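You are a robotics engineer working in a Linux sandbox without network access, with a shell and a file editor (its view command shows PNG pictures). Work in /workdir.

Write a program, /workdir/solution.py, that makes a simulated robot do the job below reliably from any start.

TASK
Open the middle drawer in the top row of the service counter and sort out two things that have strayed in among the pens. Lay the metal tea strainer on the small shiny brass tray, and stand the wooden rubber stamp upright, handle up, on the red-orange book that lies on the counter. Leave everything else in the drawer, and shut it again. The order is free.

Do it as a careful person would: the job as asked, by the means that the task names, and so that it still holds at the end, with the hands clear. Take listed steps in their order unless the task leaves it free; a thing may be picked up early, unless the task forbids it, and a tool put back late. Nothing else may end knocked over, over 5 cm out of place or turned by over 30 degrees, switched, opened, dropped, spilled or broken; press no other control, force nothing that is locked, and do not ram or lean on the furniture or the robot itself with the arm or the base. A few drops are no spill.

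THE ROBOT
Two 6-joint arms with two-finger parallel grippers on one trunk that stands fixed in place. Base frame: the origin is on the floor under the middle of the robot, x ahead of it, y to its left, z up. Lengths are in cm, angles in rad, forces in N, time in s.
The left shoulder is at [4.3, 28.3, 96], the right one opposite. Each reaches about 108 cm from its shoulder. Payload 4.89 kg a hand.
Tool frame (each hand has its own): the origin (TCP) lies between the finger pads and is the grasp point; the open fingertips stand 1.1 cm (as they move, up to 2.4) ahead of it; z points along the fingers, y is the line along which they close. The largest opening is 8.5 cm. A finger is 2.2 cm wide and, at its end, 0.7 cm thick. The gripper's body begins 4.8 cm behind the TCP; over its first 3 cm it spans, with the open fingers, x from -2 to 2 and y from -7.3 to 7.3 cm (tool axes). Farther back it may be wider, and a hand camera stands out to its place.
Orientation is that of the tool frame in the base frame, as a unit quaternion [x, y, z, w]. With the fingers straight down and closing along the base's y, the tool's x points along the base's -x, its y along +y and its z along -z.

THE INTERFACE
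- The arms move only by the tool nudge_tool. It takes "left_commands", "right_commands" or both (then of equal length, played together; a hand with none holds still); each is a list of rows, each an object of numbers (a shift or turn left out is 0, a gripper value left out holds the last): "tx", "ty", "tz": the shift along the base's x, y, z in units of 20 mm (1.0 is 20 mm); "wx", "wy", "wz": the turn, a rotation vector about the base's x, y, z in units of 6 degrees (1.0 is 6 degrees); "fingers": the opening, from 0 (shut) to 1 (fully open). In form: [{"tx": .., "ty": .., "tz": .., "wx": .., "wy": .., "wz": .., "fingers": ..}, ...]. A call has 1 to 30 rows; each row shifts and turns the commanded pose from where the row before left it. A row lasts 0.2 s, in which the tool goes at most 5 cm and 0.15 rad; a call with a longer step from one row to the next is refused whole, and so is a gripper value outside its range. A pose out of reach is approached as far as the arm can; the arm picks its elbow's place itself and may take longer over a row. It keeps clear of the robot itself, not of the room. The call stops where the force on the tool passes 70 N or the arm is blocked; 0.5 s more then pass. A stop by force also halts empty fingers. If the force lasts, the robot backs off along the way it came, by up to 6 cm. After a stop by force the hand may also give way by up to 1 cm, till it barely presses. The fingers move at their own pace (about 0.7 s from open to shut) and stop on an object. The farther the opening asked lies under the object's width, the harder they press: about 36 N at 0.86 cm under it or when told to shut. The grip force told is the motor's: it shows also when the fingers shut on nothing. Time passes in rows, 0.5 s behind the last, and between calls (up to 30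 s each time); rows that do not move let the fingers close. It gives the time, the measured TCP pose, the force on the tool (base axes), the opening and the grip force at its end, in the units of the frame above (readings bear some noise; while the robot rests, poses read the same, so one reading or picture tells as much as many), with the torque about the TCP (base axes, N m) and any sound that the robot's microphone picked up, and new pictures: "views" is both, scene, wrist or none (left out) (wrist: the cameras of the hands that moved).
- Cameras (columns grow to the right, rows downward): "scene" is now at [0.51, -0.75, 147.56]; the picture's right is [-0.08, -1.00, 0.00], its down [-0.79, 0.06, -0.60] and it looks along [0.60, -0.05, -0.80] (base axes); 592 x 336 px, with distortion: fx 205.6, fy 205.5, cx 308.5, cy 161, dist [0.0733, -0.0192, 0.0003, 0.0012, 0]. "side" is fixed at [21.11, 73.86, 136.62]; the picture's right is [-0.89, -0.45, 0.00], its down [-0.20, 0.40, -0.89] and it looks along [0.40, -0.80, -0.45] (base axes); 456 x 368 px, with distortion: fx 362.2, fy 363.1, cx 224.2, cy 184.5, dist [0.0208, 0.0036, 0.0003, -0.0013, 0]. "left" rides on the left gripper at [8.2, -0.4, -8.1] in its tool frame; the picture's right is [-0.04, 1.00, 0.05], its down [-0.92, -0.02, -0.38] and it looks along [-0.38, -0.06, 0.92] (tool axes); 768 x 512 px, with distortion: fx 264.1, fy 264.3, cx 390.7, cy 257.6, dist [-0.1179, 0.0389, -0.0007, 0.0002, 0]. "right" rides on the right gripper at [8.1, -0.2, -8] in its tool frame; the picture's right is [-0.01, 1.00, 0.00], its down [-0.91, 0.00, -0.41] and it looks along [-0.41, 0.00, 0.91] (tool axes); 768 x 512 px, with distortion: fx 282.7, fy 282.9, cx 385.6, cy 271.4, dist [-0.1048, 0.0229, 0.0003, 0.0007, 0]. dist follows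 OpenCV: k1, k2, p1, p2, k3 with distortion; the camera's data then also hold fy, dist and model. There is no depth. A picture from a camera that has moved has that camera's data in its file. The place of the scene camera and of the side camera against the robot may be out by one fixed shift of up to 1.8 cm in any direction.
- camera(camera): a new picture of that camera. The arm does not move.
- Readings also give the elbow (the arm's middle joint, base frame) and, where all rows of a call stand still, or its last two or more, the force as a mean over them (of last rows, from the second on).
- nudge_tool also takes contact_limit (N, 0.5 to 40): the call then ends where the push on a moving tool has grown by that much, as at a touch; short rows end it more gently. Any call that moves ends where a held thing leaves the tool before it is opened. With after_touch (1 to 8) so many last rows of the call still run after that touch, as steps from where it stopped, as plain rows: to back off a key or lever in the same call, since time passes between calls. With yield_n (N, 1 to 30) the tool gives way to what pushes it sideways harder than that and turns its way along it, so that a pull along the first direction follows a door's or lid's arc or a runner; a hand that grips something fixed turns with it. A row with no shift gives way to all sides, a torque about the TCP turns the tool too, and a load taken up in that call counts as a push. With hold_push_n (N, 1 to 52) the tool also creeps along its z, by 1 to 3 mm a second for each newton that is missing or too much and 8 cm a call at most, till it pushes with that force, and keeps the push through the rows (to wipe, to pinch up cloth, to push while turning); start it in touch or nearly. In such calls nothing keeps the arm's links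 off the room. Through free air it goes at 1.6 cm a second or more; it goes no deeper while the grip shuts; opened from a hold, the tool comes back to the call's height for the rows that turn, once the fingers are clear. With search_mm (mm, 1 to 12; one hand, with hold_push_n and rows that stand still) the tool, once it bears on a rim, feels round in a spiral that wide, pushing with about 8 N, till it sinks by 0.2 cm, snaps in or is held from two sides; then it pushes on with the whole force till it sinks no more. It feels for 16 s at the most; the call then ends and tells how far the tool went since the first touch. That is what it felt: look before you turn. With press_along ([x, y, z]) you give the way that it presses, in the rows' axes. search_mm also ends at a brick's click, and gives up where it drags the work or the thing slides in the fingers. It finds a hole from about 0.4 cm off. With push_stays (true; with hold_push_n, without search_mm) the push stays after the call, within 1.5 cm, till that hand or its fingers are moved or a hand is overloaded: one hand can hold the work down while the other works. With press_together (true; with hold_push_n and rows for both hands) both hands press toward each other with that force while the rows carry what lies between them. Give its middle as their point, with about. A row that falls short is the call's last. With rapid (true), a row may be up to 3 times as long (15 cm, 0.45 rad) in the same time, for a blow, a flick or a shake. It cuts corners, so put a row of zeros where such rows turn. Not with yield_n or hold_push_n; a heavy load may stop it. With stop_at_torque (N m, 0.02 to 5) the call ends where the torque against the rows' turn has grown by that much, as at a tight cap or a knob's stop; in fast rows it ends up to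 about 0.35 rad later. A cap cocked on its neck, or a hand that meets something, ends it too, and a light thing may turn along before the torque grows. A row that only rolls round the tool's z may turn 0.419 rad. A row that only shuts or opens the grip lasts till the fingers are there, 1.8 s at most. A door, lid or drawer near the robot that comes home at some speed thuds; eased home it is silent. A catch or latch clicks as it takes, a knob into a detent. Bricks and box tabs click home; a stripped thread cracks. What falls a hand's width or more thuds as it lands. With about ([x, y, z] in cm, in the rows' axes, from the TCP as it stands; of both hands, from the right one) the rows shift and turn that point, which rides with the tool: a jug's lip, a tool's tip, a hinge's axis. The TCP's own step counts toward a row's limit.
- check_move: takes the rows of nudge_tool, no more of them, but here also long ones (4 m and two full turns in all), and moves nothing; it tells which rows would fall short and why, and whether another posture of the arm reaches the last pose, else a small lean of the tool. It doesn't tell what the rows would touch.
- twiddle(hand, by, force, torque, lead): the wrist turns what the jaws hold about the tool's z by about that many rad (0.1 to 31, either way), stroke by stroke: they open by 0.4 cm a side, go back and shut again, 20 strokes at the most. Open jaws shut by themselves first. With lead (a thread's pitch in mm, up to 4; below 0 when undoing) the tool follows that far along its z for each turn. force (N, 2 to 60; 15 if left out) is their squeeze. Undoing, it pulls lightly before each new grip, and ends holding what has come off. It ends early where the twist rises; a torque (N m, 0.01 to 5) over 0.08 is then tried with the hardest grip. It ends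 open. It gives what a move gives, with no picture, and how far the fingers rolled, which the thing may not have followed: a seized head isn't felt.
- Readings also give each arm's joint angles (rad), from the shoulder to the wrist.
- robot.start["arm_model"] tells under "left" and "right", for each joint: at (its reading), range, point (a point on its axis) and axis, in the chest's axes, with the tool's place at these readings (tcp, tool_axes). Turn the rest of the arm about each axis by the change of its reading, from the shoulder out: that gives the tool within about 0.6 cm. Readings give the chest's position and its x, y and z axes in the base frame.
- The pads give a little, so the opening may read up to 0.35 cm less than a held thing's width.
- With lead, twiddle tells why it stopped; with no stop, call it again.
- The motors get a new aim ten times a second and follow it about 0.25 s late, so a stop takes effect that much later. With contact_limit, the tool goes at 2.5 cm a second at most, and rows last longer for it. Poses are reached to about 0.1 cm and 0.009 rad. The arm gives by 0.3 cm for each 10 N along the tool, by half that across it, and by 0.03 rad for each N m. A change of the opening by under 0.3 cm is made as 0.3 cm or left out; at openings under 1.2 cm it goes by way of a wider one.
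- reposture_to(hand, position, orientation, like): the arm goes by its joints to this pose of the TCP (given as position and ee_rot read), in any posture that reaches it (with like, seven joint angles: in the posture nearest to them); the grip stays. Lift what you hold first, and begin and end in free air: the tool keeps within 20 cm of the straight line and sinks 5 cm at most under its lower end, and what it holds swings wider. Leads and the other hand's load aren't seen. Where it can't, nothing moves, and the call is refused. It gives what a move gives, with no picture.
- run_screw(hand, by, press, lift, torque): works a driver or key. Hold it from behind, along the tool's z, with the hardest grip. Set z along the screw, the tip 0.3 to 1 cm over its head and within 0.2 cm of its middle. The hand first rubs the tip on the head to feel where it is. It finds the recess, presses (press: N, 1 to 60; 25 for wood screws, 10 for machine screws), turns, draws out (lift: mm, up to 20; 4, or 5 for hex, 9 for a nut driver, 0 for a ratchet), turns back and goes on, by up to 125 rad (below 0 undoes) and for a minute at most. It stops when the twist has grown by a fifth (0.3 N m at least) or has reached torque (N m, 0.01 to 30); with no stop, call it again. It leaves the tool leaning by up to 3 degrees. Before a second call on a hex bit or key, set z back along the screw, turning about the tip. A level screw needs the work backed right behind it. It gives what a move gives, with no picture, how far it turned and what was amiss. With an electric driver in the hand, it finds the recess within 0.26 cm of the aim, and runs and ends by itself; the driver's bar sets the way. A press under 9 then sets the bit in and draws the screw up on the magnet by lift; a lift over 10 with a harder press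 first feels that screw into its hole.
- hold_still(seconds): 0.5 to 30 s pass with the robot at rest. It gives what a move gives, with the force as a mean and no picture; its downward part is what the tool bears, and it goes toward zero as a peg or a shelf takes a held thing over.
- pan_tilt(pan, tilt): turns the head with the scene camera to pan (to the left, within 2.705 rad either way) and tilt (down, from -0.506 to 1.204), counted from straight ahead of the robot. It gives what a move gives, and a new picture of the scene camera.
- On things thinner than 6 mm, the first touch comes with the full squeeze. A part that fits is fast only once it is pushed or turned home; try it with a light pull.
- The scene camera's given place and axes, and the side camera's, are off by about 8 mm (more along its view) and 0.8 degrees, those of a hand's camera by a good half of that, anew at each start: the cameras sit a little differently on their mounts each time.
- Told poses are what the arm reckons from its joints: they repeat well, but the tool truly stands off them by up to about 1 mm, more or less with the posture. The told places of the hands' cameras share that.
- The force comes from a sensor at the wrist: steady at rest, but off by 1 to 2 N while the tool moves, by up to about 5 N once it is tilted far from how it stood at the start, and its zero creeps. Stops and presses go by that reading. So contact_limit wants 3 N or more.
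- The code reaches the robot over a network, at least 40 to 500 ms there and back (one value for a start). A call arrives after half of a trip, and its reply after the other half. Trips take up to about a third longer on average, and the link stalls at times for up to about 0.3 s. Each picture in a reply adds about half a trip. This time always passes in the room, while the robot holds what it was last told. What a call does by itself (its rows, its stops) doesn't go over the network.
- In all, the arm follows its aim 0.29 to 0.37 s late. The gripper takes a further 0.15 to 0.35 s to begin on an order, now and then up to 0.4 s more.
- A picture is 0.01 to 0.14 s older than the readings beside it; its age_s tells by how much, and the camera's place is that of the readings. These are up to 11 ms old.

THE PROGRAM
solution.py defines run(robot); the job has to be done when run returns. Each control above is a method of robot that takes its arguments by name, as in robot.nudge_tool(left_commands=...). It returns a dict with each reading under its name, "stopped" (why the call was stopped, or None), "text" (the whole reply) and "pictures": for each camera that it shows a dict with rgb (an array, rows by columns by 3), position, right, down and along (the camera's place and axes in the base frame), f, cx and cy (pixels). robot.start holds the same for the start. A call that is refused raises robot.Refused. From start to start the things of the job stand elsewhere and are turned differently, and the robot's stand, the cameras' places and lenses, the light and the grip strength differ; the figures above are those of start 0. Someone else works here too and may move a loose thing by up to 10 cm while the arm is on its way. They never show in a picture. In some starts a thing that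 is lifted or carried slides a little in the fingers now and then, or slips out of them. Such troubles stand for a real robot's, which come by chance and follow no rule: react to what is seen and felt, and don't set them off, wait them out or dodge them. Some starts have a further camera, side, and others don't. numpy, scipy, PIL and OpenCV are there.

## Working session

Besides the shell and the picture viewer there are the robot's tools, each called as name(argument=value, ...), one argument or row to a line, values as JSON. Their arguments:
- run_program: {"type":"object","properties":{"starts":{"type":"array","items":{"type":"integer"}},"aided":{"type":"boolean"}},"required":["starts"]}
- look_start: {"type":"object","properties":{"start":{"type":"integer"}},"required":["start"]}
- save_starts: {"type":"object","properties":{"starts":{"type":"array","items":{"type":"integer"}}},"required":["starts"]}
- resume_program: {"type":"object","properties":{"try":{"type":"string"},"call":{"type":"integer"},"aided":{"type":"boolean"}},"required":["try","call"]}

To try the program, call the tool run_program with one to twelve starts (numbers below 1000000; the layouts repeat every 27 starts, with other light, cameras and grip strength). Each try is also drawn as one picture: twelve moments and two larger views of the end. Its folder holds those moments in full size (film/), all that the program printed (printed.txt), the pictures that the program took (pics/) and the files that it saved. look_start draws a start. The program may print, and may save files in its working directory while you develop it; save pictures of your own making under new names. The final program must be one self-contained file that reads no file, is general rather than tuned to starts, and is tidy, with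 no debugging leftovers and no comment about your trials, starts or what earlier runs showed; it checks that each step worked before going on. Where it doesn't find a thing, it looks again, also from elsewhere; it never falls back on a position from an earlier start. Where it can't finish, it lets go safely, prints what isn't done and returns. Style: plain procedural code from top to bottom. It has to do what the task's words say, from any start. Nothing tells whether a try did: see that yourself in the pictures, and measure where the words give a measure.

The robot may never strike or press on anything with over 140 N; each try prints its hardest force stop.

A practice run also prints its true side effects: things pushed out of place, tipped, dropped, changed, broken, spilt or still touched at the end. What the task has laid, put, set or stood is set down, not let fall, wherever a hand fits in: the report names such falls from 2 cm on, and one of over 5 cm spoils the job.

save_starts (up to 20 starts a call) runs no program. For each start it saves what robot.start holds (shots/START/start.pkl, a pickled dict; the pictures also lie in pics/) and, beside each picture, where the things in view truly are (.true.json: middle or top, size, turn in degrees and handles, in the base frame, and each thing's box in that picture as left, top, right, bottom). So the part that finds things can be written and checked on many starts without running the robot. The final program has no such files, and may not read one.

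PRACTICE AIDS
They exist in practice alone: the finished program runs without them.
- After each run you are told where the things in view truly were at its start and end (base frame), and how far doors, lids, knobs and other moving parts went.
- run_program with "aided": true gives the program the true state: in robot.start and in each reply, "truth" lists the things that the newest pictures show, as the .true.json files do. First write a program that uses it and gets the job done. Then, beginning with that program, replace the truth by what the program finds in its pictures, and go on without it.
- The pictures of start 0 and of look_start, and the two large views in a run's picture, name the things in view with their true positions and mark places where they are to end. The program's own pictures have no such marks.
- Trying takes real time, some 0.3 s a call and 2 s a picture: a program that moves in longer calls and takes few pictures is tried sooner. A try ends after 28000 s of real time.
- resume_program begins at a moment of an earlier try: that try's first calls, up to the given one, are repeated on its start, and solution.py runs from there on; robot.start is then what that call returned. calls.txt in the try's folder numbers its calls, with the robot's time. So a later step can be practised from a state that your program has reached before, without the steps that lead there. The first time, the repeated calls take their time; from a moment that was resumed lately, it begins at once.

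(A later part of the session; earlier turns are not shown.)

run_program(
  starts=[15,16,17,18,20,21],
  aided=true,
)

```text
start 15: the program ran to its end; ended at 267 s after 170 calls; force stops 0; side effects: none; picture: runs/011_start15/film.png
truly, at the start (base frame, cm): middle top drawer middle [86.9, -15.1, 61.2], slid to 0.0 (shut 0.0, open 40.0); book middle [98.2, 0.3, 85.2], turned -86.0 degrees; brass tray top [80.0, -32.2, 84.4], turned -31.0 degrees; brass tray middle [80.0, -32.2, 84.7], turned -31.0 degrees
truly, at the end (base frame, cm): middle top drawer middle [86.9, -15.1, 61.2], slid to 0.0 (shut 0.0, open 40.0); rubber stamp middle [98.2, -0.2, 90.5], turned 78.0 degrees; book middle [98.2, 0.3, 85.2], turned -88.0 degrees; tea strainer middle [79.5, -30.9, 86.8], turned -31.0 degrees; brass tray top [80.0, -32.2, 84.4], turned -31.0 degrees
truly, parts that move: middle top drawer slides from 0 (shut) to 400 (open) mm: 0 at the start, 0 to 393.3 on the way, 0 at the end; cover of slow sundays turns from 0 (shut) to 178 (open) degrees: -0 at the start, -0 to -0 on the way, -0 at the end; middle second drawer slides from 0 (shut) to 400 (open) mm: 0 at the start, 0 to 0 on the way, 0 at the end; towel warmer door turns from 0 (shut) to 110 (open) degrees: 0 at the start, 0 to 0 on the way, 0 at the end; towel warmer switch turns from 0 (shut) to 44 (open) degrees: 0 at the start, 0 to 0 on the way, 0 at the end; ink pad lid turns from 0 (shut) to 120 (open) degrees: -0 at the start, -0 to -0 on the way, -0 at the end; left top drawer slides from 0 (shut) to 400 (open) mm: 0 at the start, 0 to 0 on the way, 0 at the end

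start 16: the program ran to its end; ended at 536 s after 309 calls; force stops 0; side effects: none; picture: runs/011_start16/film.png
truly, at the start (base frame, cm): middle top drawer middle [82.2, 1.6, 61.9], slid to 0.0 (shut 0.0, open 40.0); book middle [87.7, 20.5, 85.9], turned -99.0 degrees; brass tray top [90.6, -3.2, 85.2], turned -48.0 degrees
truly, at the end (base frame, cm): middle top drawer middle [82.1, 1.6, 61.9], slid to 0.0 (shut 0.0, open 40.0); rubber stamp middle [87.9, 20.5, 91.3], turned -40.0 degrees; book middle [87.7, 20.5, 85.9], turned -87.0 degrees; tea strainer middle [89.3, -4.4, 87.5], turned 151.0 degrees; brass tray top [90.6, -3.2, 85.2], turned -48.0 degrees
truly, parts that move: middle top drawer slides from 0 (shut) to 400 (open) mm: 0 at the start, 0 to 393.7 on the way, 0 at the end; cover of slow sundays turns from 0 (shut) to 178 (open) degrees: -0 at the start, -0 to -0 on the way, -0 at the end; middle second drawer slides from 0 (shut) to 400 (open) mm: 0 at the start, 0 to 0 on the way, 0 at the end; right top drawer slides from 0 (shut) to 400 (open) mm: 61.3 at the start, 61.3 to 61.3 on the way, 61.3 at the end; towel warmer door turns from 0 (shut) to 110 (open) degrees: 0 at the start, 0 to 0 on the way, 0 at the end; towel warmer switch turns from 0 (shut) to 44 (open) degrees: 0 at the start, 0 to 0 on the way, 0 at the end; ink pad lid turns from 0 (shut) to 120 (open) degrees: -0 at the start, -0 to -0 on the way, -0 at the end

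start 17: the program ran to its end; ended at 253 s after 161 calls; force stops 0; side effects: none; picture: runs/011_start17/film.png
truly, at the start (base frame, cm): middle top drawer middle [87.6, -4.2, 61.3], slid to 0.0 (shut 0.0, open 40.0); book middle [93.9, 14.7, 85.3], turned -91.0 degrees; brass tray top [82.9, -15.9, 84.6], turned -49.0 degrees; brass tray middle [82.9, -15.9, 84.9], turned -49.0 degrees
truly, at the end (base frame, cm): middle top drawer middle [87.6, -4.2, 61.3], slid to 0.0 (shut 0.0, open 40.0); rubber stamp middle [93.9, 14.7, 90.7], turned -3.0 degrees; book middle [93.9, 14.7, 85.3], turned -90.0 degrees; tea strainer middle [83.1, -15.3, 86.9], turned -48.0 degrees; brass tray top [82.9, -15.9, 84.6], turned -49.0 degrees
truly, parts that move: middle top drawer slides from 0 (shut) to 400 (open) mm: 0 at the start, 0 to 394.1 on the way, 0 at the end; cover of slow sundays turns from 0 (shut) to 178 (open) degrees: -0 at the start, -0 to -0 on the way, -0 at the end; middle second drawer slides from 0 (shut) to 400 (open) mm: 0 at the start, 0 to 0 on the way, 0 at the end; towel warmer door turns from 0 (shut) to 110 (open) degrees: 0 at the start, 0 to 0 on the way, 0 at the end; towel warmer switch turns from 0 (shut) to 44 (open) degrees: 0 at the start, 0 to 0 on the way, 0 at the end; ink pad lid turns from 0 (shut) to 120 (open) degrees: -0 at the start, -0 to -0 on the way, -0 at the end; right top drawer slides from 0 (shut) to 400 (open) mm: 0 at the start, 0 to 0 on the way, 0 at the end

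start 18: the program ran to its end; ended at 266 s after 155 calls; force stops 0; side effects: none; picture: runs/011_start18/film.png
truly, at the start (base frame, cm): middle top drawer middle [85.9, 8.2, 62.3], slid to 0.0 (shut 0.0, open 40.0); book middle [91.1, 27.6, 86.3], turned -68.0 degrees; brass tray top [93.9, -1.7, 85.6], turned 161.0 degrees; cover of slow sundays middle [91.1, 27.5, 87.6], turned to -0.0 degrees (shut 0.0, open 178.0)
truly, at the end (base frame, cm): middle top drawer middle [85.9, 8.2, 62.3], slid to 0.0 (shut 0.0, open 40.0); rubber stamp middle [91.2, 27.6, 91.7], turned -158.0 degrees; book middle [91.1, 27.6, 86.3], turned -61.0 degrees; tea strainer middle [93.5, -1.3, 88.0], turned 160.0 degrees; brass tray top [93.9, -1.7, 85.6], turned 161.0 degrees
truly, parts that move: middle top drawer slides from 0 (shut) to 400 (open) mm: 0 at the start, 0 to 393 on the way, 0 at the end; cover of slow sundays turns from 0 (shut) to 178 (open) degrees: -0 at the start, -0 to -0 on the way, -0 at the end; towel warmer door turns from 0 (shut) to 110 (open) degrees: 0 at the start, 0 to 0 on the way, 0 at the end; middle second drawer slides from 0 (shut) to 400 (open) mm: 0 at the start, 0 to 0 on the way, 0 at the end; towel warmer switch turns from 0 (shut) to 44 (open) degrees: 0 at the start, 0 to 0 on the way, 0 at the end; lamp button slides from 0 (shut) to 2 (open) mm: -0 at the start, -0 to -0 on the way, -0 at the end; left top drawer slides from 0 (shut) to 400 (open) mm: 0 at the start, 0 to 0 on the way, 0 at the end

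start 20: the program ran to its end; ended at 301 s after 159 calls; force stops 0; side effects: none; picture: runs/011_start20/film.png
truly, at the start (base frame, cm): middle top drawer middle [88.2, -6.8, 61.8], slid to 0.0 (shut 0.0, open 40.0); book middle [95.7, 11.2, 85.8], turned -71.0 degrees; brass tray top [86.2, -29.5, 85.0], turned 19.0 degrees; brass tray middle [86.2, -29.5, 85.3], turned 19.0 degrees
truly, at the end (base frame, cm): middle top drawer middle [88.2, -6.8, 61.8], slid to 0.0 (shut 0.0, open 40.0); rubber stamp middle [95.8, 11.1, 91.1], turned -6.0 degrees; book middle [95.7, 11.2, 85.8], turned -67.0 degrees; tea strainer middle [84.4, -28.8, 87.4], turned 14.0 degrees; brass tray top [86.2, -29.5, 85.0], turned 19.0 degrees
truly, parts that move: middle top drawer slides from 0 (shut) to 400 (open) mm: 0 at the start, 0 to 394.4 on the way, 0 at the end; cover of slow sundays turns from 0 (shut) to 178 (open) degrees: -0 at the start, -0 to -0 on the way, -0 at the end; middle second drawer slides from 0 (shut) to 400 (open) mm: 0 at the start, 0 to 0 on the way, 0 at the end; towel warmer door turns from 0 (shut) to 110 (open) degrees: 0 at the start, 0 to 0 on the way, 0 at the end; towel warmer switch turns from 0 (shut) to 44 (open) degrees: 0 at the start, 0 to 0 on the way, 0 at the end; right top drawer slides from 0 (shut) to 400 (open) mm: 0 at the start, 0 to 0 on the way, 0 at the end

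start 21: the program ran to its end; ended at 300 s after 163 calls; force stops 0; side effects: none; picture: runs/011_start21/film.png
truly, at the start (base frame, cm): middle top drawer middle [80.6, 6.6, 62.6], slid to 2.87 (shut 0.0, open 40.0); book middle [91.1, 29.2, 86.6], turned -75.0 degrees; brass tray top [94.2, -2.4, 85.9], turned -43.0 degrees
truly, at the end (base frame, cm): middle top drawer middle [83.4, 6.9, 62.6], slid to 0.0 (shut 0.0, open 40.0); rubber stamp middle [91.3, 29.0, 92.0], turned 73.0 degrees; book middle [91.1, 29.2, 86.6], turned -67.0 degrees; tea strainer middle [93.8, -1.7, 88.2], turned 137.0 degrees; brass tray top [94.2, -2.4, 85.9], turned -43.0 degrees
truly, parts that move: middle top drawer slides from 0 (shut) to 400 (open) mm: 28.7 at the start, -0 to 395.5 on the way, 0 at the end; cover of slow sundays turns from 0 (shut) to 178 (open) degrees: -0 at the start, -0 to -0 on the way, -0 at the end; towel warmer door turns from 0 (shut) to 110 (open) degrees: 0 at the start, 0 to 0 on the way, 0 at the end; middle second drawer slides from 0 (shut) to 400 (open) mm: 0 at the start, 0 to 0 on the way, 0 at the end; left top drawer slides from 0 (shut) to 400 (open) mm: 51.3 at the start, 51.3 to 51.3 on the way, 51.3 at the end; towel warmer switch turns from 0 (shut) to 44 (open) degrees: 0 at the start, 0 to 0 on the way, 0 at the end; lamp button slides from 0 (shut) to 2 (open) mm: -0 at the start, -0 to -0 on the way, -0 at the end; ink pad lid turns from 0 (shut) to 120 (open) degrees: -0 at the start, -0 to -0 on the way, -0 at the end
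```

```bash
cd /workdir && cat > dev/notes.sh <<'E'
#!/bin/bash
sed -n '/NOTE.*fit st/,$p' /workdir/runs/$1/printed.txt | grep -a -v "^  call" | grep -av "options\|handle <\|^ *$" | sed 's/NOTE //; s/  */ /g; s/tilt 0.0//' | cut -c1-${2:-170}
E
chmod +x dev/notes.sh; dev/notes.sh 011_start16 | grep -v "found tray" | head -60; tail -qn3 runs/011*/printed.txt | grep -a "one\|cpu"
```

```text
71 fit strainer <[60.62 -8.36 60.63] yaw 148.8 tilt 13.7> 0.56 TRUE [60.7, -8.2, 60.5] 150.0 3
71 fit stamp <[59.65 3. 58.18] yaw 121.2 > 0.42 TRUE [59.7, 3.0, 62.1] -60.0 0
71 plan stamp left 1.00 2.70 <[59.36 3.07 65.04] yaw 166.2 tilt 150.0> <[87.56 20.34 94.04] yaw -174.3 tilt 150.0> 83 40 
77 still stamp <[59.65 3.02 58.18] yaw 120.0 > 0.53 TRUE [59.7, 3.0, 62.1] -60.0 0
79 still stamp <[59.7 2.97 58.18] yaw 120.1 > 0.46 TRUE [59.7, 3.0, 62.1] -60.0 0
86 still book <[87.9 20.37 84.78] yaw 171.3 > 0.69 TRUE [87.7, 20.5, 85.9] -99.0 90
102 found book <[91.42 19.79 84.78] yaw 170.5 > 0.48 TRUE [87.7, 20.5, 85.9] -87.0 90
102 fit stamp <[87.9 20.42 87.18] yaw 139.8 > 0.40 TRUE [87.9, 20.5, 91.3] -40.0 0
102 plan strainer left 0.73 1.60 <[60.89 -8.52 61.53] yaw 148.8 tilt 153.7> <[90.48 -2.91 88.53] yaw 131.2 tilt 153.7> 293 12 
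107 still strainer <[60.55 -8.11 60.63] yaw 148.0 tilt 13.7> 0.63 TRUE [60.7, -8.2, 60.5] 150.0 3
109 still strainer <[60.6 -8.23 60.63] yaw 149.2 tilt 13.7> 0.56 TRUE [60.7, -8.2, 60.5] 150.0 3
117 still tray <[90.04 -2.52 84.78] yaw 131.8 > 0.36 TRUE [90.6, -3.2, 85.5] -48.0 0
150 still tray <[89.72 -4.02 84.78] yaw 132.2 > 0.23 TRUE [90.6, -3.2, 85.5] -48.0 0
183 still tray <[89.74 -4.17 84.78] yaw 131.3 > 0.23 TRUE [90.6, -3.2, 85.5] -48.0 0
233 fit strainer <[60.48 -8.25 60.63] yaw 148.2 tilt 13.7> 0.58 TRUE [60.6, -8.2, 60.5] 150.0 3
233 plan strainer left 0.72 1.60 <[60.75 -8.42 61.53] yaw 148.2 tilt 153.7> <[89.49 -4.78 88.53] yaw 130.5 tilt 153.7> 295 12 
237 still strainer <[60.68 -7.82 60.63] yaw 144.5 tilt 13.7> -0.00 TRUE [53.6, -14.1, 60.5] 175.0 2
250 fit strainer <[ 53.6 -14. 60.63] yaw 173.2 tilt 13.7> 0.64 TRUE [53.6, -13.9, 60.5] 175.0 3
250 plan strainer right 0.88 1.60 <[ 54.12 -14.06 61.61] yaw -6.8 tilt 163.7> <[89.73 -4.79 88.61] yaw -29.5 tilt 163.7> 388 23 
256 still strainer <[ 53.73 -13.97 60.63] yaw 174.1 tilt 13.7> 0.57 TRUE [53.6, -13.9, 60.5] 175.0 3
258 still strainer <[ 53.68 -13.99 60.63] yaw 174.3 tilt 13.7> 0.54 TRUE [53.6, -13.9, 60.5] 175.0 3
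266 still tray <[89.68 -3.83 84.78] yaw 133.9 > 0.47 TRUE [90.6, -3.2, 85.5] -48.0 0
283 found book <[87.74 20.42 84.78] yaw 170.7 > 0.74 TRUE [87.7, 20.5, 85.9] -87.0 90
283 fit strainer <[89.37 -4.35 87.63] yaw 150.3 tilt 13.7> 0.59 TRUE [89.3, -4.4, 87.5] 151.0 3
All done.
cpu 35.0
All done.
cpu 21.9
All done.
cpu 35.0
All done.
cpu 21.1
All done.
cpu 27.0
All done.
cpu 20.4
All done.
cpu 19.3
```

View /workdir/runs/011_start16/film.png

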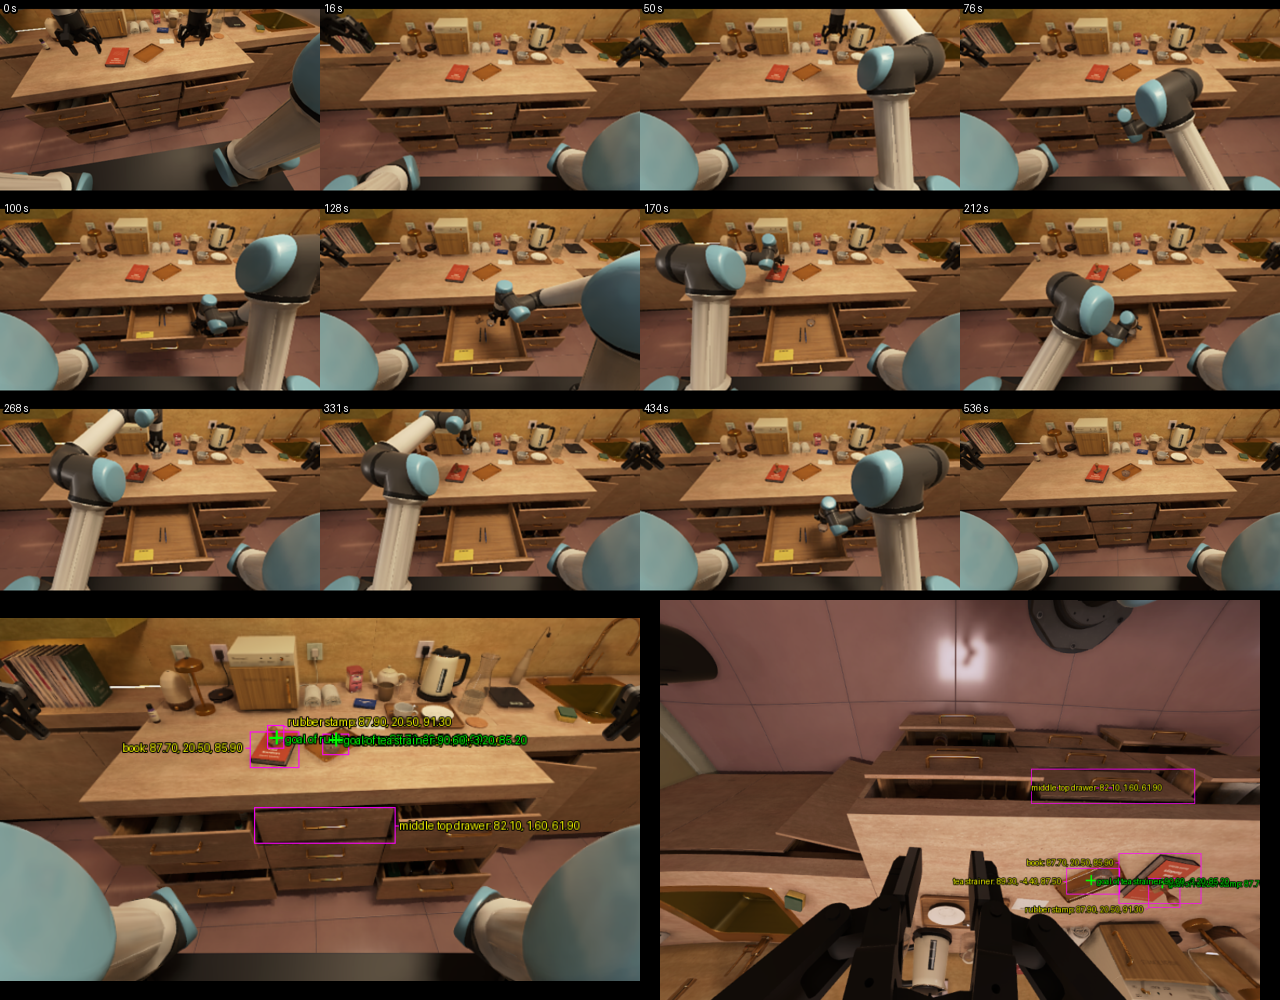

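```bash
cd /workdir && ls dev dev/parts runs && wc -l dev/parts/*.py && cat dev/build.py dev/debug.py dev/edit.py dev/notes.sh
```

```text
dev:
ba.py
build.py
cases.pkl
cases.py
core.py
debug.py
edit.py
exp_head.py
geo.py
logs.py
m0.png
m1.png
m2.png
mock.py
mont.py
notes.sh
parts
sum.py
t1.py
t10.py
t11.py
t12.py
t13.py
t14.py
t15.py
t2.py
t3.py
t4.py
t5.py
t5b.py
t6.py
t7.py
t8.py
t9.py

dev/parts:
10_head.py
20_pictures.py
30_outlines.py
40_counter.py
50_body.py
55_room.py
60_survey.py
70_drawer.py
75_things.py
80_move.py
90_run.py

runs:
003_start0
004_start0
004_start10
004_start19
004_start8
005_start0
006_start0
009_start1
009_start10
009_start19
009_start2
009_start3
009_start6
010_start0
010_start11
010_start12
010_start13
010_start14
010_start33
010_start37
010_start4
010_start5
010_start7
010_start8
010_start9
011_start15
011_start16
011_start17
011_start18
011_start20
011_start21
  102 dev/parts/10_head.py
  141 dev/parts/20_pictures.py
  130 dev/parts/30_outlines.py
   81 dev/parts/40_counter.py
   62 dev/parts/50_body.py
  242 dev/parts/55_room.py
   46 dev/parts/60_survey.py
   96 dev/parts/70_drawer.py
   93 dev/parts/75_things.py
  182 dev/parts/80_move.py
   32 dev/parts/90_run.py
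 1207 total
import glob,sys
src=''.join(open(f).read() for f in sorted(glob.glob('/workdir/dev/parts/*.py'))).rstrip()+'\n'
open('/workdir/dev/core.py','w').write(src)
if len(sys.argv)>1:
    if sys.argv[1]!='final': src+='\n\n'+''.join(open('/workdir/dev/'+a+'.py').read() for a in sys.argv[1:])
    open('/workdir/solution.py','w').write(src)
import os as _os, pickle as _pk, time as _time, traceback as _tb
_T = {}
_STATE = {'n': 0}
_run = run
np.set_printoptions(precision=2, suppress=True, linewidth=200)


def _true_counter():
    D = _STATE.get('D0')
    if not D:
        return None
    h, c = np.array(D['handles'][0]), np.array(D['centre'])
    a = unit((c - h) * [1, 1, 0])
    C = shift(h + a * (D['now'] + 3.6) + 15.7 * UP)
    C[:3, :3] = np.array([a, np.cross(UP, a), UP]).T
    return C


def _fmt(v):
    if isinstance(v, np.ndarray) and v.shape == (4, 4):
        return '<%s yaw %.1f tilt %.1f>' % (v[:3, 3], np.degrees(np.arctan2(v[1, 0], v[0, 0])), np.degrees(np.arccos(np.clip(v[2, 2], -1, 1))))
    if isinstance(v, (float, np.floating)):
        return '%.2f' % v
    if isinstance(v, (list, tuple)):
        return '(' + ' '.join(map(_fmt, v)) + ')'
    return str(v)


def note(tag, *a):
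    extra = ''
    if tag in ('survey', 'counter') and _true_counter() is not None:
        extra = ' ERR ' + _fmt(np.linalg.inv(_true_counter()) @ a[0])
    if tag == 'handle' and 'middle top drawer' in _T:
        extra = ' ERR %s' % (a[0][:3, 3] - _T['middle top drawer']['handles'][0])
    for k, n in (('stamp', 'rubber stamp'), ('strainer', 'tea strainer'), ('book', 'book'), ('tray', 'brass tray')):
        if tag.split()[-1] == k and n in _T:
            extra = ' TRUE %s %s %s' % (_T[n].get('centre', _T[n].get('top')), _T[n]['yaw'], _T[n].get('tilt'))
    print('NOTE', _STATE['n'], tag, *map(_fmt, a), extra)


def keep(tag, job, pictures):
    _STATE['kept'].append((tag, {k: job[k] if k != 'things' else dict(job[k]) for k in ('counter', 'slid', 'things')}, dict(_T), dict(job['mounts']), [p['index'] for p in pictures]))


_take = take_picture


def take_picture(job, name, load=None):
    p = _take(job, name, load)
    p['index'] = len(_STATE['log']) - 1
    return p


class _Spy:
    def __init__(s, r):
        s.r = r; s.Refused = r.Refused
        s.start = s.take(r.start)
        _STATE['D0'] = _T.get('middle top drawer')

    def take(s, r):
        for t in r.get('truth') or []:
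            _T[t['name']] = t
        return {k: v for k, v in r.items() if k != 'truth'}

    def __getattr__(s, name):
        def call(**kw):
            try:
                r = getattr(s.r, name)(**kw)
            except s.r.Refused as e:
                _STATE['n'] += 1
                print('REFUSED', name, e)
                _STATE['log'].append((name, kw, None))
                raise
            _STATE['n'] += 1
            _STATE['log'].append((name, kw, r if name == 'camera' else {k: v for k, v in r.items() if k != 'pictures'}))
            if name == 'nudge_tool':
                h = 'left' if 'left_commands' in kw else 'right'
                odd = [l for l in r['text'].split('\n') if not l.startswith(('left_', 'right_', 'chest', 'head', 'time_s')) and 'joints allow' not in l]
                print('  call', _STATE['n'], r['time_s'], h, len(kw[h + '_commands']), r[h + '_position'], 'F', r[h + '_force'], 'w', r[h + '_width'], '|'.join(odd)[:160])
            elif name == 'check_move':
                if 'fall short' in r['text']:
                    print('  CHECK', _STATE['n'], r['text'][r['text'].find('('):][:120])
            else:
                print('  call', _STATE['n'], name, kw)
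            return s.take(r)
        return call


def run(robot):
    _STATE.update(log=[], kept=[], n=0)
    t = _time.process_time()
    try:
        _run(_Spy(robot))
    except Exception:
        print('CRASH', _tb.format_exc())
    print('cpu', round(_time.process_time() - t, 1))
    if not _os.environ.get('OFFLINE'):
        _pk.dump((robot.start, _STATE['log'], _STATE['kept']), open('log.pkl', 'wb'))
        print(' ' * 2500)
import glob
def sub(a,b):
    hits=[f for f in glob.glob('/workdir/dev/parts/*.py') if a in open(f).read()]
    assert len(hits)==1,(hits,a)
    s=open(hits[0]).read(); assert s.count(a)==1,('many',a); open(hits[0],'w').write(s.replace(a,b))
def fn(name,new):
    """replace (or delete, if new is empty) a top-level function"""
    import re
    for f in glob.glob('/workdir/dev/parts/*.py'):
        s=open(f).read(); m=re.search(r'^def '+name+r'\(.*?(?=^def |^# ---|\Z)',s,re.S|re.M)
        if m:
            open(f,'w').write(s[:m.start()]+(new.strip('\n')+'\n\n\n' if new.strip() else '')+s[m.end():]); return
    raise KeyError(name)
#!/bin/bash
sed -n '/NOTE.*fit st/,$p' /workdir/runs/$1/printed.txt | grep -a -v "^  call" | grep -av "options\|handle <\|^ *$" | sed 's/NOTE //; s/  */ /g; s/tilt 0.0//' | cut -c1-${2:-170}
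```

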